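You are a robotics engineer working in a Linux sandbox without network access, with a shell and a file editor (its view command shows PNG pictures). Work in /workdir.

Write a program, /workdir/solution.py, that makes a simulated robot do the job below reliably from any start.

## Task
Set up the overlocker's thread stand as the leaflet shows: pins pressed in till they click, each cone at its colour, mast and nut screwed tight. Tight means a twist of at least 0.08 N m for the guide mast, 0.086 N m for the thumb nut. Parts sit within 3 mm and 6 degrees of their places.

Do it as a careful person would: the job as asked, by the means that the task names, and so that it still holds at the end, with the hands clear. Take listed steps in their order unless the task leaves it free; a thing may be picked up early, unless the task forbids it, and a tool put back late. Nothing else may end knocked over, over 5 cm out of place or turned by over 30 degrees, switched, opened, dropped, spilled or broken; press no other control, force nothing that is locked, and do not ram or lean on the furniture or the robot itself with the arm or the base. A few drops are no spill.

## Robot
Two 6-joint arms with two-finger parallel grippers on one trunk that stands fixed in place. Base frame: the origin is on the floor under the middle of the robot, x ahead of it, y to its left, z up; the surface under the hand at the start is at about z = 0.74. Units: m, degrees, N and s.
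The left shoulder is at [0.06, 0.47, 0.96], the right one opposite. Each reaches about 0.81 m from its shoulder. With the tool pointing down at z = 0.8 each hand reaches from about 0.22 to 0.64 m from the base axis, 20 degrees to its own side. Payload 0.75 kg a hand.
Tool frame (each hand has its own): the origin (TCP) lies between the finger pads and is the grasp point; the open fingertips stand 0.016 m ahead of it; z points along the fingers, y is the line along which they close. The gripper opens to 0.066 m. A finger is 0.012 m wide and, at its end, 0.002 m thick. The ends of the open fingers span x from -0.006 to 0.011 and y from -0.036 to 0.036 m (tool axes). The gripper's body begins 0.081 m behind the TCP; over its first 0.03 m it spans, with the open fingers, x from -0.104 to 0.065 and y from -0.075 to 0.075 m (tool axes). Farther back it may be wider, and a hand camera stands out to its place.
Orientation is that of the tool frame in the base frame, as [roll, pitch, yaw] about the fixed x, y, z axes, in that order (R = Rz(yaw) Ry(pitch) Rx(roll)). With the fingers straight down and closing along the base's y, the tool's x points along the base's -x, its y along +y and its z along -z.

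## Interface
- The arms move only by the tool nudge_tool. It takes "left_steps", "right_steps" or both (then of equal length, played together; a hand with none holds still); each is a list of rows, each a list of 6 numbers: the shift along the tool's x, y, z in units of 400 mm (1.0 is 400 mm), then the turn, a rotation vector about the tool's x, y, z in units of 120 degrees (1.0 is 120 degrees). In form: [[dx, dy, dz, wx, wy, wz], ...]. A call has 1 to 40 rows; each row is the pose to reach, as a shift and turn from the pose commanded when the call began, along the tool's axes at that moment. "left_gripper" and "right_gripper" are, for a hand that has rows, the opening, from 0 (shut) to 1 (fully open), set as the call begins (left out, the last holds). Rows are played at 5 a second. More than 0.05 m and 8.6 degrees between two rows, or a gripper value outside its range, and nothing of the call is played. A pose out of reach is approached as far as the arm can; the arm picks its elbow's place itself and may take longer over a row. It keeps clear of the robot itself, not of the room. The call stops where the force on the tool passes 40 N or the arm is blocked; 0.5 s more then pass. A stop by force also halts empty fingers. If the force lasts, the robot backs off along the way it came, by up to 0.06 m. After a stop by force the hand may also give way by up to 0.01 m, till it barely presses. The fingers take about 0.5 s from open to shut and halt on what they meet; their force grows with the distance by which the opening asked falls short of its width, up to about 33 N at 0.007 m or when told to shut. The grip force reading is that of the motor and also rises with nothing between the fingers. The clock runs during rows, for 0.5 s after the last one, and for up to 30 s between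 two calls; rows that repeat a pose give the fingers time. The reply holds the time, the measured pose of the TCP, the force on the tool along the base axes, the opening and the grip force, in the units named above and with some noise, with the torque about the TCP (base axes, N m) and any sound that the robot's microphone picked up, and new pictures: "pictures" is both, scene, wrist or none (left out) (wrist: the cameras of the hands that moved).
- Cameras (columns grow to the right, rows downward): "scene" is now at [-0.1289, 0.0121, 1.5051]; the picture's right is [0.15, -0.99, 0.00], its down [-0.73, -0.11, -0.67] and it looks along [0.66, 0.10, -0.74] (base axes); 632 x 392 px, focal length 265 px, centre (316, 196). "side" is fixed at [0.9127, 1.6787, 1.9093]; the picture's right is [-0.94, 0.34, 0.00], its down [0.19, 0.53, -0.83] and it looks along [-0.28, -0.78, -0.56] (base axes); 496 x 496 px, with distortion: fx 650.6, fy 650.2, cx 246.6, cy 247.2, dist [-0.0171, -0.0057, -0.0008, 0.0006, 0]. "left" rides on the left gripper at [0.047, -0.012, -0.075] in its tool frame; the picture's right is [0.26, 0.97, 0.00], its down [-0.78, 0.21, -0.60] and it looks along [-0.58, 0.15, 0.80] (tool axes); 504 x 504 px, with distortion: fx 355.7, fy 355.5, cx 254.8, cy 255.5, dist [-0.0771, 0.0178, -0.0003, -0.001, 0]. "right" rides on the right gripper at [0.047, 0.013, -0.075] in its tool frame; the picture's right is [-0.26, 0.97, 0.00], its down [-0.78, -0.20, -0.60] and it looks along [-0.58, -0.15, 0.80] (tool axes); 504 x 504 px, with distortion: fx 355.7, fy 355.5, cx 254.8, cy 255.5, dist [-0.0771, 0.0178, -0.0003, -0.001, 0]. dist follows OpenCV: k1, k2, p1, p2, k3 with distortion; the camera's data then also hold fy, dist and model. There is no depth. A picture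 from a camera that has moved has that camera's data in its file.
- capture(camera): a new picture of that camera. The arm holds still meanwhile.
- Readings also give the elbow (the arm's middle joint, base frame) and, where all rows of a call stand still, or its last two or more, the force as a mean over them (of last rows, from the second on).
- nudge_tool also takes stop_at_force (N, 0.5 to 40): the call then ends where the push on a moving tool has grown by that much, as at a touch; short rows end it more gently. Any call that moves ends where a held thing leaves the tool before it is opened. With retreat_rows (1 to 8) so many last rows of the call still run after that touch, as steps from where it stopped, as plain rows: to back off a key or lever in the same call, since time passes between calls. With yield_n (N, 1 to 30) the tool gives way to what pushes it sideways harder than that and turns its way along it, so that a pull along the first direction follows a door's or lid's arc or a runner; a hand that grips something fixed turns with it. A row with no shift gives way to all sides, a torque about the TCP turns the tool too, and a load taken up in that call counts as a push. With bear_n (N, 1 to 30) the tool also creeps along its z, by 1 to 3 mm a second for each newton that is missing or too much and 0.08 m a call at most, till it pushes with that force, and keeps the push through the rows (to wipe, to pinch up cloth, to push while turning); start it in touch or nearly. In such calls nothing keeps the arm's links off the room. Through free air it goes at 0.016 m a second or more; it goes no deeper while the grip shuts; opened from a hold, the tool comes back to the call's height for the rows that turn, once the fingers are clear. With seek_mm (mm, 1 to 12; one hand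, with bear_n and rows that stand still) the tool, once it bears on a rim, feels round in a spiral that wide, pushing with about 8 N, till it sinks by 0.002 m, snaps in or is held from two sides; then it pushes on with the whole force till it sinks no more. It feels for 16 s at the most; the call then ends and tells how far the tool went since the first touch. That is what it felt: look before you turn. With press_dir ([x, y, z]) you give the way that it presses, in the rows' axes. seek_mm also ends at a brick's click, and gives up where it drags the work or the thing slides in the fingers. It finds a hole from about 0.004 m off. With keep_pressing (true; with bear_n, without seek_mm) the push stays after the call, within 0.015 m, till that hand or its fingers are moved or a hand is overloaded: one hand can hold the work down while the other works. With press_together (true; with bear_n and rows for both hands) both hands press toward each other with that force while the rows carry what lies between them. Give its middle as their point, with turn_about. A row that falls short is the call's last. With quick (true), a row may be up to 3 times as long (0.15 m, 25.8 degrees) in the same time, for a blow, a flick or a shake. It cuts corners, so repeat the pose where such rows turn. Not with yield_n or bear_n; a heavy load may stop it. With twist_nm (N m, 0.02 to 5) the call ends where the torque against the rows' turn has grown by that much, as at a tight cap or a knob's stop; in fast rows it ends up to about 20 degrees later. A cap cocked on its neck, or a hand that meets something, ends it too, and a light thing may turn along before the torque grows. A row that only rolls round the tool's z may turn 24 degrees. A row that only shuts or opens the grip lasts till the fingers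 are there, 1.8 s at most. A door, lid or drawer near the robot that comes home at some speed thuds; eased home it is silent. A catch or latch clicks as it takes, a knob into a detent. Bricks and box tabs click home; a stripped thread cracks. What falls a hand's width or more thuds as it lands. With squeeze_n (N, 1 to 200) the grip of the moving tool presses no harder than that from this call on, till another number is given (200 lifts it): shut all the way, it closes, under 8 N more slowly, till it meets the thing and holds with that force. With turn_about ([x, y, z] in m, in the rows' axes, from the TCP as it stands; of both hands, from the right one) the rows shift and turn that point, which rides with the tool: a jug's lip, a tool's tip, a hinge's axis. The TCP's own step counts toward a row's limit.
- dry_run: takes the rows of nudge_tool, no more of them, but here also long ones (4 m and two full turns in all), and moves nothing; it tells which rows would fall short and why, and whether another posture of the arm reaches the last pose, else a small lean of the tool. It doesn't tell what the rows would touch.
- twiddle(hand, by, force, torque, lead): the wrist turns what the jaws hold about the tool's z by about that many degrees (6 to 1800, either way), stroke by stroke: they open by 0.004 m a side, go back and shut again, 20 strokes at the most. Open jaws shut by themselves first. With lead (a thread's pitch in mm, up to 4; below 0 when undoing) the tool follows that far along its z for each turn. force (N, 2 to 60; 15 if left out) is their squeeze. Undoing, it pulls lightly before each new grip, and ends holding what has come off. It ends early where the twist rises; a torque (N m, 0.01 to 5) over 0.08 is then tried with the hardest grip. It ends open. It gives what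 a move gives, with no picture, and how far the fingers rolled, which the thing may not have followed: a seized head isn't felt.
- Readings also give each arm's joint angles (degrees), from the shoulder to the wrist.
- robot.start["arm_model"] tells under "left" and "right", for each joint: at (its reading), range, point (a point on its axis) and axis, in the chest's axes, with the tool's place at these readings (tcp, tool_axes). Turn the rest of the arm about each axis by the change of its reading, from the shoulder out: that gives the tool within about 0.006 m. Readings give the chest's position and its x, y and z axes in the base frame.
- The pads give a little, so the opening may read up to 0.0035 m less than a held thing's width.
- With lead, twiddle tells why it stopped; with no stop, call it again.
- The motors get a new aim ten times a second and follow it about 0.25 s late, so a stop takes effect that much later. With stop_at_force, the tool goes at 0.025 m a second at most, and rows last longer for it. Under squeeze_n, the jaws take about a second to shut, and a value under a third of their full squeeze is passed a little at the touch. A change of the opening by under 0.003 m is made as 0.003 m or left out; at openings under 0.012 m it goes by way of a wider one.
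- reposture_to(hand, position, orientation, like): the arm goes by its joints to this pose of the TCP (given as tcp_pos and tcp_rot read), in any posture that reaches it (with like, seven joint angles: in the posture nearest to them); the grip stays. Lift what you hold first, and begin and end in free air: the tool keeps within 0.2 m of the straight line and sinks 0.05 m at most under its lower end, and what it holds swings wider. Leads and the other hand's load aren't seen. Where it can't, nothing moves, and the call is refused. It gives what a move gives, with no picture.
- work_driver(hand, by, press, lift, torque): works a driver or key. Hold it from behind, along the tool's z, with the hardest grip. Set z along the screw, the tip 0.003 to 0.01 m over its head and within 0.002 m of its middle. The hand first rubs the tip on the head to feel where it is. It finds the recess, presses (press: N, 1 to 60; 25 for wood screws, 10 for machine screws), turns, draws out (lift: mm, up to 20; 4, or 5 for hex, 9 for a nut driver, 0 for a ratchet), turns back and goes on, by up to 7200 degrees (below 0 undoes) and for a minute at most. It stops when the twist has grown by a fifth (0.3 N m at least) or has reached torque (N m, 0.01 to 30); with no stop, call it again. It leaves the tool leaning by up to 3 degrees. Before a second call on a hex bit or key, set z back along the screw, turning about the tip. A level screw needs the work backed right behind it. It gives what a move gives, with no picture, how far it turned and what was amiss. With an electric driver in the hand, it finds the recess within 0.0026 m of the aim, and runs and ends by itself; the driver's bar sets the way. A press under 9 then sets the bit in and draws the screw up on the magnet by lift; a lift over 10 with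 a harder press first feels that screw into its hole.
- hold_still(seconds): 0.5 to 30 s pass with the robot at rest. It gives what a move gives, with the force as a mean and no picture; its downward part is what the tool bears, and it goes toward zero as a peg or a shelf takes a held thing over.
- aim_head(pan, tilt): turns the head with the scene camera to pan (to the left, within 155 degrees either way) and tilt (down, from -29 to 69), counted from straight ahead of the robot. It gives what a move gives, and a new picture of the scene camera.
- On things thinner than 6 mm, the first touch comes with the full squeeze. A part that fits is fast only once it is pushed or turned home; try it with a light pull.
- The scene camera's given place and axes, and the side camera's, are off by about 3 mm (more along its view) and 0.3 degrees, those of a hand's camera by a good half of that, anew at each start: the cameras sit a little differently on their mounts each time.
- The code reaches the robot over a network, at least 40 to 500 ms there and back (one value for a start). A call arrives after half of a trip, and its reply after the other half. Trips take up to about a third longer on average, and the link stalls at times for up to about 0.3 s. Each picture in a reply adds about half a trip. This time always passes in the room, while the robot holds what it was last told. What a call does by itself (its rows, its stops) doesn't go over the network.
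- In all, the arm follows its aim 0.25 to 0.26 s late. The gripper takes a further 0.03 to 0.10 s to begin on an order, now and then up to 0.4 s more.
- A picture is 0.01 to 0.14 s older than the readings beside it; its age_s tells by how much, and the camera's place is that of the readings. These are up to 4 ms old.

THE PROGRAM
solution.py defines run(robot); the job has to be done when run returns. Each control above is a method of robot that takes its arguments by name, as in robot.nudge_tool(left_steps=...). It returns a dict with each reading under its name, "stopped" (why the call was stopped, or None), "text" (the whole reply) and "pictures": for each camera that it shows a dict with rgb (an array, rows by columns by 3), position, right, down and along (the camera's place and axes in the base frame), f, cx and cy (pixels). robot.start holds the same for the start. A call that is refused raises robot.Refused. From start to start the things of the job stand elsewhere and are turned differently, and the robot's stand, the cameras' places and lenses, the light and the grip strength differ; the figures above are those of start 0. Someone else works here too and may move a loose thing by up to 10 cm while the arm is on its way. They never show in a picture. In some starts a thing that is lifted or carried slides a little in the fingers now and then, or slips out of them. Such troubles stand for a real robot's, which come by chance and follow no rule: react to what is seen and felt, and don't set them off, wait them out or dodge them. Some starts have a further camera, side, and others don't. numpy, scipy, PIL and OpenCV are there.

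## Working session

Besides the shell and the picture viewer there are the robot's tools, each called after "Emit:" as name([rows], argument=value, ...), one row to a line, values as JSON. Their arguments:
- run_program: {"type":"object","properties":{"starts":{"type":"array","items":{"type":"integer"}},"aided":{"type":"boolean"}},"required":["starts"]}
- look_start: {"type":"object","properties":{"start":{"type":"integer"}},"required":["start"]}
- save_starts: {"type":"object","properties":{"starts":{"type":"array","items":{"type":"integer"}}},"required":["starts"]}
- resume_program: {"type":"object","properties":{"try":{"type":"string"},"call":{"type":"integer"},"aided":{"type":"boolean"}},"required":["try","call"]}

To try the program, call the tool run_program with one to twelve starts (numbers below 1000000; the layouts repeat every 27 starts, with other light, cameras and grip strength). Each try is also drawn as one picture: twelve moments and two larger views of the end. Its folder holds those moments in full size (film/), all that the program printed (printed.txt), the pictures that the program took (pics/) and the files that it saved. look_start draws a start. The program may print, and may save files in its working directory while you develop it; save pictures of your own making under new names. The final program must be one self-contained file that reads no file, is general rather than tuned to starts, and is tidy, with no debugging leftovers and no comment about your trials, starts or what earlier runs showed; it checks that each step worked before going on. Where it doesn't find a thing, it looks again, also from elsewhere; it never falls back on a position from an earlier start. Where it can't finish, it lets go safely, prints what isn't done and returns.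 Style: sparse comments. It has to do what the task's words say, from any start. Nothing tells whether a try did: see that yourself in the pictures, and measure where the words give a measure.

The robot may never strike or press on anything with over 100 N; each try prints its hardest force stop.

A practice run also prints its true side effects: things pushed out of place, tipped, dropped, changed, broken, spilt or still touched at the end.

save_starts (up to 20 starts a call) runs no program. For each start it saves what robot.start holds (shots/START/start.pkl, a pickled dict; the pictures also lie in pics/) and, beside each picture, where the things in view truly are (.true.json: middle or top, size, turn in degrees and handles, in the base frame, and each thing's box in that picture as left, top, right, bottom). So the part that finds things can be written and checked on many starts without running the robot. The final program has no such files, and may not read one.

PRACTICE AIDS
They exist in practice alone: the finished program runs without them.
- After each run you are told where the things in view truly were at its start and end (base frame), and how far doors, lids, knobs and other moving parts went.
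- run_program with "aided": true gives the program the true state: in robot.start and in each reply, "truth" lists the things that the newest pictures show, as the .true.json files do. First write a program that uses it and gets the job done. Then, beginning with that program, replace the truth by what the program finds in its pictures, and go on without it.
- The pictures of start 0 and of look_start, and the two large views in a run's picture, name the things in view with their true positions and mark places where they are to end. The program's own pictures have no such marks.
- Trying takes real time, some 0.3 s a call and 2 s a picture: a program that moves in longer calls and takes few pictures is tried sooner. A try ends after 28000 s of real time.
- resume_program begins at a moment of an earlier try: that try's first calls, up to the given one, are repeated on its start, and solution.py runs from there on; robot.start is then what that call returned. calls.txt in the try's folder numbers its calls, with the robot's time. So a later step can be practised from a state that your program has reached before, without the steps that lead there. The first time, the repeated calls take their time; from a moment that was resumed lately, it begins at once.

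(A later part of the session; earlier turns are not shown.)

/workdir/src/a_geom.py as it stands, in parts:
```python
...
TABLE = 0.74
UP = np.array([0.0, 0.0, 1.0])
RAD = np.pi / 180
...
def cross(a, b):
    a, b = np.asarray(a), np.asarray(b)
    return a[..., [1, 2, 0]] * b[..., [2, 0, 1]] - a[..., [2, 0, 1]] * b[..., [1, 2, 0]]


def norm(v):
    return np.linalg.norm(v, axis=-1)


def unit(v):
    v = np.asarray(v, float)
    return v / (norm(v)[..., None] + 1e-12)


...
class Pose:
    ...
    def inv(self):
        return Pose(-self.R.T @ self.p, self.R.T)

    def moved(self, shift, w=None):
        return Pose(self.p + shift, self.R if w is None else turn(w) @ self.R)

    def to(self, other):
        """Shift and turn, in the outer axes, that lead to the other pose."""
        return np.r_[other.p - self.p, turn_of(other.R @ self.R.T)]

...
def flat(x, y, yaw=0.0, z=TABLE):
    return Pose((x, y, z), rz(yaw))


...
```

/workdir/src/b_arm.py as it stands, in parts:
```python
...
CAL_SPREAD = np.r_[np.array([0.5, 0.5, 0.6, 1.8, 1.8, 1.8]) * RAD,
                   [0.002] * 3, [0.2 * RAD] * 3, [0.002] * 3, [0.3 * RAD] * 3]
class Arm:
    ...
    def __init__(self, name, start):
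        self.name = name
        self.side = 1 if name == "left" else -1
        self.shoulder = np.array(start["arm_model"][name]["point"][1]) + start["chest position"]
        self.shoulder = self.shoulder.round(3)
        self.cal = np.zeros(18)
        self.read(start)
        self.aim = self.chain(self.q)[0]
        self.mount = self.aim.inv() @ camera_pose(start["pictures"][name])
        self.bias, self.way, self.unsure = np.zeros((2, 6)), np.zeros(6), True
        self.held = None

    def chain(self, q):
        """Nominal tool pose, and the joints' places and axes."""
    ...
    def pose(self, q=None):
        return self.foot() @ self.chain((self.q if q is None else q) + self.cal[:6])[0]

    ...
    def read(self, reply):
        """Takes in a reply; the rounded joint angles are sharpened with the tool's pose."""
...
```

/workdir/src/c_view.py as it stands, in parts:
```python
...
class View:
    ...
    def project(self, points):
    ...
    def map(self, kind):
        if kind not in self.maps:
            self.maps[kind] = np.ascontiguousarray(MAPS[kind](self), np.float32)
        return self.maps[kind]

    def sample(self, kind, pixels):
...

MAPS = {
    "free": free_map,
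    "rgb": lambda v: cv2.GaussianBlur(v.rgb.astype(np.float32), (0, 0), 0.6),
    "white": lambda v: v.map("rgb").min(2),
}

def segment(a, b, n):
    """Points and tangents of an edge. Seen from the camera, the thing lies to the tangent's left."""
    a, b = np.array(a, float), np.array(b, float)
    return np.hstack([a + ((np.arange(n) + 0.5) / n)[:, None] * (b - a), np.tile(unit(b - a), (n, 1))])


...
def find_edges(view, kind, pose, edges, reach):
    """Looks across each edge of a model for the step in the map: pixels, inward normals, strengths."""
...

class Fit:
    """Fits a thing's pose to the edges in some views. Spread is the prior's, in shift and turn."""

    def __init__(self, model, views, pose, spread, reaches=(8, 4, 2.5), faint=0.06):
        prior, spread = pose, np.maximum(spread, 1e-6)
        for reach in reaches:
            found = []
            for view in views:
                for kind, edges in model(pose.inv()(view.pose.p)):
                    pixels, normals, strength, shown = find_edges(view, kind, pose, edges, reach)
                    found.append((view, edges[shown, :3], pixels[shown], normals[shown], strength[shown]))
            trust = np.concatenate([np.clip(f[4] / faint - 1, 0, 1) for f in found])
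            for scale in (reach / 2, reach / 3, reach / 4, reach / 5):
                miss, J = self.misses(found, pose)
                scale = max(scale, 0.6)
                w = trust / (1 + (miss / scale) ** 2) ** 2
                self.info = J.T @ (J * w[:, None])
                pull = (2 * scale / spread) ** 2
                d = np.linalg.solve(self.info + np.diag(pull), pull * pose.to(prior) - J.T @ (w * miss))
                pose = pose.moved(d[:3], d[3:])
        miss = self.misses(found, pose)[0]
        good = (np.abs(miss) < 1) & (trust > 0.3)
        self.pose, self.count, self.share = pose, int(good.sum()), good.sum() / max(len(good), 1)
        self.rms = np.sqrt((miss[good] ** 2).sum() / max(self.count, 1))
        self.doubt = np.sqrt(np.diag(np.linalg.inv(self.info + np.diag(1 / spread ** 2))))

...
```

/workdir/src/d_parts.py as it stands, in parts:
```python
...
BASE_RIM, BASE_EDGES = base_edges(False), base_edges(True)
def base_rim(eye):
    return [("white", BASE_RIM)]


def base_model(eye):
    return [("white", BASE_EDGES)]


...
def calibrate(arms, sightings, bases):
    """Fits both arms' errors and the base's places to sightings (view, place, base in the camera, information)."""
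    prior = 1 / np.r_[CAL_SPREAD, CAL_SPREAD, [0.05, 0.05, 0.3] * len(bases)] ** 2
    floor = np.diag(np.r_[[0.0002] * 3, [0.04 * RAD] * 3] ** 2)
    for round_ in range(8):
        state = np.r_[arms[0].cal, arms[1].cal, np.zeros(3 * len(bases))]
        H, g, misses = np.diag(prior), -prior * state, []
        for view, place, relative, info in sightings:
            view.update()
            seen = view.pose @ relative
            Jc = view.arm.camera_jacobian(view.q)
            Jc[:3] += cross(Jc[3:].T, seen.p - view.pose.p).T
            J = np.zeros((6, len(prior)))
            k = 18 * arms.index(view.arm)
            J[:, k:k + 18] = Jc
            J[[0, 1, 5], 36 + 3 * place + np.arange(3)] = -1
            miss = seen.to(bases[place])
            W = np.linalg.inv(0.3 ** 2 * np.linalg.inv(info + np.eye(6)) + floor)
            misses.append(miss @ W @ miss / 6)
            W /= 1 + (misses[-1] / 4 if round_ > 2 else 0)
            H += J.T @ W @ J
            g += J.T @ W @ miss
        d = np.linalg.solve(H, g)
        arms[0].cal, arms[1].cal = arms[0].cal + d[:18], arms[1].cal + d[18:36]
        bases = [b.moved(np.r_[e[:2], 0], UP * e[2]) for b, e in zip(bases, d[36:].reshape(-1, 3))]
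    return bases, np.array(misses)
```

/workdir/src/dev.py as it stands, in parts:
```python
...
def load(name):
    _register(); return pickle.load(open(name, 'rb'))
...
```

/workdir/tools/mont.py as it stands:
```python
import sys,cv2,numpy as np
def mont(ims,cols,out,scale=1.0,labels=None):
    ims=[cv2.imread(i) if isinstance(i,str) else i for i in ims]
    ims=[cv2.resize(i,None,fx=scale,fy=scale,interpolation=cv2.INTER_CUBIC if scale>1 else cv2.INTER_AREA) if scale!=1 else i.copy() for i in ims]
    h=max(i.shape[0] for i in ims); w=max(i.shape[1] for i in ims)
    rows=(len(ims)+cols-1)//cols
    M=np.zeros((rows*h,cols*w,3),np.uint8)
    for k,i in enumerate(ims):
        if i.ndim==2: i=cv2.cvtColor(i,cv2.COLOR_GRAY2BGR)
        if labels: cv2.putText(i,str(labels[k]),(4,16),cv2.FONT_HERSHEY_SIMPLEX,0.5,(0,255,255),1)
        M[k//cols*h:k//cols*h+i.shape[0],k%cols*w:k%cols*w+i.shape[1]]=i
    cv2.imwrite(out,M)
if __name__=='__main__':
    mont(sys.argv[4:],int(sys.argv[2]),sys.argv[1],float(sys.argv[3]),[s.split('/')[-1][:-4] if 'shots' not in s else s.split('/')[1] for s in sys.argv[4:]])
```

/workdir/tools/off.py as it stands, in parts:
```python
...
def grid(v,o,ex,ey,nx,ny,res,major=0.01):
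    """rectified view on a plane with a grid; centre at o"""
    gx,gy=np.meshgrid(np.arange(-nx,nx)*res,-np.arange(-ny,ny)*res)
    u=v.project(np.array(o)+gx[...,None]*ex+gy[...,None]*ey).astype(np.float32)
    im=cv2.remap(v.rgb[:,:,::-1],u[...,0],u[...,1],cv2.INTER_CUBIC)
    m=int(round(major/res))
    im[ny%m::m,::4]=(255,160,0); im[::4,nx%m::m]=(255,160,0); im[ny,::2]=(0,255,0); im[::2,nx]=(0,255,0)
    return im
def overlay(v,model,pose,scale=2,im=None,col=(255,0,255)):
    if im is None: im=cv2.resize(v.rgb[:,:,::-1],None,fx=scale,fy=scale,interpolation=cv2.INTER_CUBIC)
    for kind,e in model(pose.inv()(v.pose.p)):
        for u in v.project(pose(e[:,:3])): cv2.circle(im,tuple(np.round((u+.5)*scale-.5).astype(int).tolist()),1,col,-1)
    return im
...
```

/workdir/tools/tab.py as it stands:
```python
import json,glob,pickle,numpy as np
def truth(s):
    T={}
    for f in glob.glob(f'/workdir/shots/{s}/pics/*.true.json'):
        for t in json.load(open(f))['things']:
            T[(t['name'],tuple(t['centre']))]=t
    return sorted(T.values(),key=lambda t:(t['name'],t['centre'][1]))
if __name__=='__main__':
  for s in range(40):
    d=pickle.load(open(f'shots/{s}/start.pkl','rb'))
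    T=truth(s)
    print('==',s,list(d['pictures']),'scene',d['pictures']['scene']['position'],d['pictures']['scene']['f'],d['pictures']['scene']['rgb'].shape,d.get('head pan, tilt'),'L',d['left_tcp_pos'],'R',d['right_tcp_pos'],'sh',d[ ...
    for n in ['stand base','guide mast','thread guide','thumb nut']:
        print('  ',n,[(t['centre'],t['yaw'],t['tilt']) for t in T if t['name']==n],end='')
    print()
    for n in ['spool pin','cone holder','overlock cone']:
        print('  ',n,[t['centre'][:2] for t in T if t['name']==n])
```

```bash
cd /workdir; cat > /tmp/t6.py <<'EOF'
import sys; sys.path.insert(0,'/workdir/tools')
from off import *
for s in (11,19,15,20):
    arms,V,T,base=load(f'/tmp/cal{s}.pkl')
    print('start',s)
    for a in arms: print(' ',a.cal[:6]/RAD,a.cal[6:9]*1e3,a.cal[9:12]/RAD,a.cal[12:15]*1e3,a.cal[15:]/RAD)
    for i,v in sorted(enumerate(V),key=lambda e:e[1].arm.name):
        if (v.sample('free',v.project(base(BASE_EDGES[:,:3])))>.9).mean()<.5: continue
        f=Fit(base_model,[v],base,np.r_[[.03]*3,[.06]*3],(4,3,2.5)); d=base.to(f.pose); dc=v.pose.R.T@d[:3]
        if s in(11,19): print('  ',i,v.arm.name[0],f.count,round(f.share,2),round(f.rms,2),'cam',dc*1e3,d[3:]/RAD,round(norm(base.p-v.pose.p),2),(v.q/RAD).round(),v.K[0,0])
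EOF
time python3 /tmp/t6.py
```

```text
start 11
  [-0.12 -0.32 -0.17  0.13  2.3  -0.21] [-0.44  0.55  3.62] [-0.08  0.09  0.01] [ 0.15 -0.75 -1.27] [0.1  0.23 0.04]
  [ 0.06 -0.15 -0.16  0.47  0.81 -1.35] [-3.51 -2.04  3.22] [-0.19  0.06  0.  ] [-0.15  0.75  1.15] [-0.13  0.38  0.02]
   0 l 259 1.0 0.15 cam [ 0.42 -0.31 -1.83] [ 0.04 -0.03 -0.05] 0.81 [ -19.  -39.  115.    2.   86. -101.] 355.7
   2 l 259 1.0 0.14 cam [-0.27 -1.07 -1.65] [ 0.12 -0.05 -0.07] 0.82 [-10. -39. 105.   1.  99. -99.] 355.7
   10 l 175 1.0 0.19 cam [-0.07  0.23  0.02] [ 0.16 -0.03  0.04] 0.65 [ 66. -23.  94.  -7.  80. 114.] 355.7
   12 l 258 1.0 0.18 cam [-0.19 -0.16 -0.17] [-0.03  0.06  0.07] 0.5 [ 72. -15. 118. -28.  44.  72.] 355.7
   14 l 239 1.0 0.19 cam [ 0.02 -0.05 -0.37] [ 0.06 -0.04  0.05] 0.51 [ 83. -10. 117. -44.  55.  -1.] 355.7
   16 l 238 1.0 0.18 cam [ 0.17  0.37 -0.65] [ 0.09 -0.02 -0.08] 0.52 [  6.   6. 104.  53.  72. -37.] 355.7
   18 l 226 1.0 0.2 cam [0.27 0.44 0.63] [-0.01  0.08 -0.03] 0.45 [ 31.  39.  33.  21.  93. -82.] 355.7
   1 r 259 1.0 0.22 cam [-0.73  0.7  -1.67] [ 0.06 -0.22 -0.12] 0.72 [ -19.  -39.  115.    2.   86. -101.] 355.7
   3 r 259 1.0 0.21 cam [ 1.13 -1.15 -1.46] [-0.07 -0.23 -0.12] 0.74 [-11. -39. 105.   1.  99. -99.] 355.7
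   7 r 183 0.97 0.37 cam [ 0.05 -0.06  0.47] [ 0.11 -0.22  0.01] 0.52 [ 34.   9.  69.  15. 110.  19.] 355.7
   11 r 259 1.0 0.34 cam [-0.17  0.11  0.49] [ 0.26 -0.23  0.08] 0.62 [ 65. -23.  94.  -6.  80. 114.] 355.7
   13 r 246 0.99 0.3 cam [ 0.23  0.   -0.06] [-0.02  0.12  0.03] 0.52 [ 93.  -7. 112. -44.  70.  99.] 355.7
   15 r 219 0.99 0.38 cam [-0.03  0.15 -0.16] [-0.17  0.11  0.  ] 0.48 [  4.  -3. 108.  45.  71. -26.] 355.7
   17 r 181 1.0 0.34 cam [-0.11 -0.24 -0.11] [-0.04  0.14 -0.04] 0.35 [  36.   39.   41.   10.   90. -133.] 355.7
   19 r 206 1.0 0.31 cam [-0.01  0.5  -1.  ] [-0.13  0.02 -0.07] 0.48 [   0.   -7.  117.   48.   60. -165.] 355.7
start 19
  [-0.58  0.46 -0.8   2.63  2.75 -2.68] [ 1.35 -1.43 -1.48] [0.04 0.04 0.06] [ 0.31  2.07 -0.95] [-0.29  0.15  0.21]
  [-0.28  0.14  0.05  1.51  0.86 -0.51] [-0.74  1.01 -0.02] [-0.02  0.05 -0.01] [-0.31 -2.07  3.12] [ 0.04  0.15 -0.1 ]
   0 l 259 1.0 0.21 cam [ 0.33 -1.69 -6.6 ] [0.15 0.04 0.03] 0.87 [ -19.  -39.  115.    2.   86. -101.] 355.7
   2 l 259 1.0 0.19 cam [-1.66 -2.5  -5.42] [0.22 0.08 0.05] 0.88 [-10. -39. 105.   1.  99. -99.] 355.7
   6 l 140 1.0 0.26 cam [-0.12 -0.01  0.18] [ 0.1  -0.04  0.04] 0.63 [ 34.   9.  70.  15. 110.  19.] 355.7
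   10 l 187 0.99 0.22 cam [ 0.39  0.62 -0.88] [ 0.24 -0.22  0.12] 0.72 [ 66. -23.  94.  -7.  80. 114.] 355.7
   12 l 259 1.0 0.23 cam [-0.13 -0.09 -0.23] [0.08 0.05 0.17] 0.48 [ 52.  -1. 113. -14.  22.  56.] 355.7
   14 l 259 1.0 0.23 cam [ 0.08  0.21 -0.28] [-0.04  0.18 -0.08] 0.53 [  9.  19.  85.  52.  69. -27.] 355.7
   16 l 183 1.0 0.22 cam [0.89 1.14 1.1 ] [0.01 0.28 0.11] 0.47 [ 23.  46.  27.  29.  86. -88.] 355.7
   18 l 245 0.95 0.24 cam [-0.12  0.19 -0.39] [ 0.04  0.15 -0.02] 0.54 [   7.   42.   43.   44.   82. -159.] 355.7
   1 r 259 1.0 0.17 cam [-0.83 -0.22 -3.78] [-0.16 -0.04 -0.13] 0.76 [ -19.  -39.  115.    2.   86. -101.] 355.7
   3 r 235 0.99 0.19 cam [ 1.32 -0.92 -3.93] [-0.25  0.08 -0.14] 0.78 [-10. -39. 105.   1.  99. -99.] 355.7
   7 r 243 1.0 0.27 cam [ 0.29 -0.19 -0.08] [-0.03 -0.12 -0.02] 0.56 [ 34.   9.  70.  15. 110.  19.] 355.7
   9 r 128 0.95 0.27 cam [0.32 0.02 0.34] [ 0.27 -0.11  0.12] 0.46 [ 47.  13.  74. -13.  86.  62.] 355.7
   11 r 209 1.0 0.22 cam [-0.15  0.08 -0.15] [-0.03 -0.08 -0.  ] 0.68 [ 66. -23.  94.  -7.  80. 114.] 355.7
   13 r 204 1.0 0.24 cam [0.01 0.24 0.13] [0.05 0.04 0.06] 0.5 [ 70. -14. 129. -57.  41. 139.] 355.7
   15 r 255 1.0 0.27 cam [-0.26 -0.17 -0.01] [-0.1   0.2  -0.01] 0.47 [15. 16. 73. 29. 76.  9.] 355.7
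   17 r 189 1.0 0.25 cam [-0.42  0.27  0.16] [ 0.    0.17 -0.05] 0.39 [ 31.  44.  29.   3.  95. -64.] 355.7
   19 r 190 1.0 0.24 cam [ 0.17  0.63 -1.1 ] [-0.2   0.17 -0.08] 0.48 [  14.  -12.  120.   35.   39. -141.] 355.7
start 15
  [ 0.57 -0.17 -0.03 -4.37  2.21 -0.1 ] [-2.02  0.84 -0.3 ] [0.07 0.21 0.02] [-1.07 -0.22  0.87] [ 0.74 -0.15 -0.21]
  [-0.51  0.46  0.23  4.46 -0.6   0.03] [-1.16 -0.1   3.4 ] [ 0.07 -0.14  0.01] [1.07 0.22 0.7 ] [ 0.26 -0.66 -0.18]
start 20
  [-0.24 -0.63 -0.01  1.02 -0.3  -0.12] [-0.83 -1.97  0.62] [-0.01 -0.21  0.03] [-0.27  0.62 -0.05] [-0.05  0.58  0.09]
  [-0.53 -0.34 -0.17  2.29 -0.18  1.74] [ 1.8   0.88 -2.42] [ 0.06 -0.02  0.01] [ 0.27 -0.62  0.51] [-0.03  0.36 -0.19]
real	0m1.461s
user	0m1.566s
sys	0m0.092s
```

```bash
cd /workdir; cat > /tmp/t7.py <<'EOF'
import sys; sys.path.insert(0,'/workdir/tools')
from off import *
for g in (1,1.6,2.2):
  MAPS['white']=lambda v: cv2.GaussianBlur(255*(v.rgb.min(2).astype(np.float32)/200)**g,(0,0),.6)
  print('gamma',g)
  for s in (0,1,3,10,11,13,15,19,20):
    arms,V,T,base=load(f'/tmp/cal{s}.pkl'); B=[t for t in T if t['name']=='stand base'][0]; b0=flat(*B['centre'][:2],B['yaw']*RAD)
    S=[]; bias={'left':[],'right':[]}
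    for v in V:
        if (v.sample('free',v.project(base(BASE_EDGES[:,:3])))>.9).mean()<.5: continue
        f=Fit(base_model,[v],base,np.r_[[.03]*3,[.06]*3],(4,3,2.5)); S.append((v,0,v.pose.inv()@f.pose,f.info))
        px,n,st,sh=find_edges(v,'white',base,BASE_RIM,2.5); bias[v.arm.name].append(np.median((((v.project(base(BASE_RIM[:,:3]))-px)*n).sum(1))[sh]))
    (base,),m=calibrate(arms,S,[base])
    print(' ',s,len(S),np.round(np.sort(m)[[len(m)//2,-2,-1]],1),(base.p-b0.p)[:2]*1e3,round((base.yaw-b0.yaw)/RAD,2),np.array([np.mean(b) for b in bias.values()]),np.abs(np.r_[arms[0].cal,arms[1].cal]/np.r_[CAL_SPREAD,CAL_SPREAD]).max().round(1))
EOF
time python3 /tmp/t7.py
```

```text
gamma 1
  0 14 [0.6 1.7 1.7] [-0.11 -1.25] 0.37 [0.01 0.02] 1.5
  1 14 [2.2 4.  5.5] [3.76 5.08] 0.55 [0.05 0.07] 1.9
  3 15 [0.9 4.3 7.6] [-3.57 -1.81] -0.49 [-0.    0.04] 1.7
  10 15 [0.9 3.9 7.2] [-5.76  2.19] 0.46 [0.01 0.06] 2.1
  11 15 [ 0.9  8.4 10.7] [-5.33  1.21] -0.15 [0.06 0.05] 1.8
  13 16 [1.  3.8 5.5] [-1.37  5.48] 0.44 [0.03 0.07] 2.9
  15 14 [0.8 1.7 2.7] [-2.18  8.93] 0.86 [ 0.02 -0.01] 2.5
  19 17 [ 1.4 11.9 12.5] [-5.53  0.5 ] -0.27 [0.09 0.05] 1.6
  20 15 [0.3 0.6 0.7] [0.64 0.37] 0.04 [0.02 0.  ] 1.9
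gamma 1.6
  0 14 [0.5 1.1 1.3] [ 0.9 -0.9] 0.37 [-0.07 -0.07] 1.5
  1 14 [0.7 1.6 2.4] [5.47 5.06] 0.6 [-0.08 -0.09] 2.1
  3 15 [0.6 2.1 2.2] [-3.23 -1.39] -0.5 [-0.06 -0.16] 2.3
  10 15 [0.5 2.5 2.6] [-4.75  1.82] 0.46 [-0.11 -0.04] 2.1
  11 15 [ 0.7  4.1 12.5] [-4.19  1.49] -0.16 [-0.03 -0.1 ] 1.9
  13 16 [0.8 3.6 3.9] [-1.04  5.41] 0.43 [-0.03  0.01] 2.9
  15 14 [0.7 2.1 2.5] [-1.89  8.57] 0.84 [-0.06 -0.05] 2.5
  19 17 [0.7 7.5 8. ] [-4.73  0.71] -0.27 [-0.03 -0.08] 1.5
  20 15 [0.4 0.8 0.9] [0.79 0.53] 0.05 [-0.05 -0.06] 2.2
gamma 2.2
  0 14 [0.8 1.3 2.1] [ 1.77 -0.55] 0.37 [-0.14 -0.14] 1.4
  1 14 [0.9 1.5 2. ] [6.99 4.96] 0.63 [-0.21 -0.25] 2.2
  3 15 [0.5 1.6 2.7] [-3. -1.] -0.52 [-0.12 -0.35] 2.7
  10 15 [1.  2.2 2.3] [-3.86  1.5 ] 0.46 [-0.22 -0.13] 2.1
  11 15 [ 0.8  2.  16.1] [-3.19  1.72] -0.15 [-0.11 -0.24] 2.0
  13 16 [0.7 3.1 3.7] [-0.81  5.37] 0.42 [-0.09 -0.05] 2.9
  15 14 [0.9 1.7 3.2] [-1.62  8.27] 0.82 [-0.14 -0.1 ] 2.5
  19 17 [1.1 5.6 7.4] [-3.98  0.75] -0.26 [-0.13 -0.2 ] 1.5
  20 15 [0.4 1.  1.1] [0.94 0.71] 0.06 [-0.1 -0.1] 2.3
real	0m6.786s
user	0m6.880s
sys	0m0.104s
```

```bash
cd /workdir; python3 - <<'EOF'
s=open('src/c_view.py').read()
i=s.index('MAPS = {'); j=s.index('def segment')
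s=s[:i]+'''def table_tones(view):
    pixels = view.project(GRID[35:120:3, 45:-45:3] + UP * TABLE)
    return view.sample("log", pixels)[view.sample("free", pixels) > 0.9]


def tint_of(tones):
    return tones[..., [0, 2]] - tones[..., 1:2]


def tone_map(view):
    """Redness, blueness and brightness of each pixel against the table's wood."""
    tones = table_tones(view)
    wood = tones[norm(tint_of(tones) - view.arm.wood) < 0.07, 1]
    level = np.median(wood) if len(wood) > 20 else 4.9
    return np.dstack([tint_of(view.map("log")) - view.arm.wood, view.map("log")[..., 1] - level])


def colour_map(name):
    low, high = np.array(TONES[name], np.float32).T
    return lambda view: np.clip(np.minimum(view.map("tone") - low, high - view.map("tone")).min(2) * 15 + 0.5, 0, 1)


def grain_map(view):
    """The direction of edges as a doubled angle, longer the clearer the edge."""
    dx, dy = (cv2.Sobel(view.map("log"), cv2.CV_32F, *d, scale=0.125) for d in ((1, 0), (0, 1)))
    xx, xy, yy = (dx * dx).sum(2), (dx * dy).sum(2), (dy * dy).sum(2)
    return np.dstack([xx - yy, 2 * xy]) * (view.map("free") / (xx + yy + 0.005))[..., None]


TONES = {
    "yellow": ((-0.3, 0.28), (-5, -0.6), (-1.2, 1)), "green": ((-3, -0.6), (-1, 0.05), (-1.8, 1)),
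    "red": ((0.62, 3), (-0.1, 1), (-3, 0.3)), "blue": ((-2, -0.3), (0.58, 2), (-2, 0.5)),
    "nut": ((0.16, 0.6), (-1, 0.03), (-0.7, 0.6)), "holder": ((-0.32, 0.02), (0.08, 0.45), (-3, -0.3)),
    "plastic": ((-0.38, -0.12), (0.17, 0.48), (0.05, 2)), "wood": ((-0.07, 0.08), (-0.14, 0.1), (-0.8, 0.8)),
}
MAPS = {
    "free": free_map,
    "rgb": lambda v: cv2.GaussianBlur(v.rgb.astype(np.float32), (0, 0), 0.6),
    "log": lambda v: np.log(v.map("rgb") + 4),
    "white": lambda v: cv2.GaussianBlur(255 * (v.rgb.min(2) / 200) ** 1.6, (0, 0), 0.6),
    "tone": tone_map,
    "grain": lambda v: cv2.GaussianBlur(grain_map(v), (0, 0), 0.8),
    **{name: colour_map(name) for name in TONES},
}
CELL = 0.004
GRID = np.stack(np.meshgrid(np.arange(0.14, 0.84, CELL), np.arange(-0.68, 0.68, CELL), 0, indexing="ij"), -1)[:, :, 0]


'''+s[j:]
s=s.replace('''class Fit:''','''def search(model, views, pose, changes):
    """The pose, changed by the one of the given shifts and turns under which the model's edges show best."""
    score, count = 0, 1
    for view in views:
        edges = model(pose.inv()(view.pose.p))[1]
        edges = edges[::len(edges) // 100 + 1]
        points = pose(edges[:, :3])
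        t = unit(view.project(points + edges[:, 3:] @ pose.R.T * 1e-4) - view.project(points))
        across = np.c_[t[:, 1] ** 2 - t[:, 0] ** 2, -2 * t[:, 0] * t[:, 1]]
        pixels = view.project(points + changes[:, None, :3] + cross(changes[:, None, 3:], points - pose.p))
        score = score + (view.sample("grain", pixels) * across).sum((1, 2))
        count += view.sample("free", pixels).sum(1).max()
    best = changes[np.argmax(score)]
    return pose.moved(best[:3], best[3:]), np.max(score) / count


def lattice(*spans):
    """All combinations of changes; a span is (direction of six numbers, reach, step)."""
    steps = [np.arange(-int(reach / step), int(reach / step) + 1) * step for _, reach, step in spans]
    return np.stack(np.meshgrid(*steps), -1).reshape(-1, len(spans)) @ np.array([s[0] for s in spans], float)


class Fit:''')
s=s.replace('''                for kind, edges in model(pose.inv()(view.pose.p)):
                    pixels, normals, strength, shown = find_edges(view, kind, pose, edges, reach)
                    found.append((view, edges[shown, :3], pixels[shown], normals[shown], strength[shown]))
''','''                kind, edges = model(pose.inv()(view.pose.p))
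                pixels, normals, strength, shown = find_edges(view, kind, pose, edges, reach)
                found.append((view, edges[shown, :3], pixels[shown], normals[shown], strength[shown]))
''')
open('src/c_view.py','w').write(s)
s=open('src/d_parts.py').read()
s=s.replace('return [("white", BASE_RIM)]','return "white", BASE_RIM').replace('return [("white", BASE_EDGES)]','return "white", BASE_EDGES')
s=s.replace('''            W = np.linalg.inv(0.3 ** 2 * np.linalg.inv(info + np.eye(6)) + floor)''','''            W = np.linalg.inv((0.3 ** 2 * np.linalg.inv(info + np.eye(6)) + floor) * max(1, norm(relative.p) / 0.5) ** 4)''')
open('src/d_parts.py','w').write(s)
s=open('src/b_arm.py').read()
s=s.replace("        self.held = None\n","        self.held = None\n        self.wood = np.array([0.26, -0.36])\n")
open('src/b_arm.py','w').write(s)
s=open('tools/off.py').read()
s=s.replace("for kind,e in model(pose.inv()(v.pose.p)):","for kind,e in [model(pose.inv()(v.pose.p))]:")
open('tools/off.py','w').write(s)
EOF
cat > /tmp/t8.py <<'EOF'
import sys; sys.path.insert(0,'/workdir/tools')
from off import *
ims=[]
for s in (1,9,11,2,13,19):
    arms,V,T,base=load(f'/tmp/cal{s}.pkl')
    G=[t for t in T if t['name']=='thread guide'][0]; print(s,G)
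    P=flat(*G['centre'][:2],G['yaw']*RAD,G['foot_top_z'][1])
    v=min([v for v in V if (v.sample('free',v.project(P([[-.12,0,0],[.12,0,0],[0,.04,0],[0,-.04,0]])))>.9).all()],key=lambda v:norm(v.pose.p-P.p)+norm((v.pose.p-P.p)[:2]))
    ims.append(grid(v,P.p,P.R[:,0],P.R[:,1],450,190,1/3000))
    for a in arms:
        print(a.name,np.array([np.median(tint_of(table_tones(v)),0) for v in V if v.arm is a]).T.ravel()) if s<3 else 0
mont(ims,2,'v/a.png')
EOF
python3 /tmp/t8.py
```

```text
1 {'name': 'thread guide', 'centre': [0.289, 0.304, 0.746], 'size': [0.25, 0.078, 0.012], 'yaw': 85.0, 'tilt': 0, 'foot_top_z': [0.74, 0.752]}
left [ 0.26  0.26  0.25  0.24  0.25  0.25  0.27  0.27  0.27  0.26 -0.39 -0.39 -0.37 -0.34 -0.37 -0.38 -0.4  -0.4  -0.39 -0.39]
right [ 0.27  0.27  0.26  0.26  0.27  0.27  0.28  0.26  0.26  0.27 -0.39 -0.38 -0.33 -0.33 -0.38 -0.38 -0.4  -0.35 -0.35 -0.37]
9 {'name': 'thread guide', 'centre': [0.323, 0.386, 0.746], 'size': [0.25, 0.078, 0.012], 'yaw': 98.0, 'tilt': 0, 'foot_top_z': [0.74, 0.752]}
11 {'name': 'thread guide', 'centre': [0.275, 0.305, 0.746], 'size': [0.25, 0.078, 0.012], 'yaw': -92.0, 'tilt': 0, 'foot_top_z': [0.74, 0.752]}
2 {'name': 'thread guide', 'centre': [0.43, 0.435, 0.758], 'size': [0.25, 0.078, 0.012], 'yaw': -79.0, 'tilt': 0, 'foot_top_z': [0.752, 0.764]}
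left [ 0.33  0.33  0.31  0.3   0.3   0.31  0.32  0.3   0.31  0.35 -0.47 -0.47 -0.44 -0.39 -0.42 -0.43 -0.45 -0.41 -0.44 -0.48]
right [ 0.19  0.19  0.2   0.2   0.23  0.21  0.2   0.19  0.19  0.18 -0.37 -0.37 -0.34 -0.35 -0.39 -0.37 -0.39 -0.36 -0.37 -0.37]
13 {'name': 'thread guide', 'centre': [0.446, 0.252, 0.758], 'size': [0.25, 0.078, 0.012], 'yaw': -96.0, 'tilt': 0, 'foot_top_z': [0.752, 0.764]}
19 {'name': 'thread guide', 'centre': [0.383, 0.293, 0.756], 'size': [0.25, 0.078, 0.012], 'yaw': -57.0, 'tilt': 6, 'foot_top_z': [0.74, 0.771]}
```

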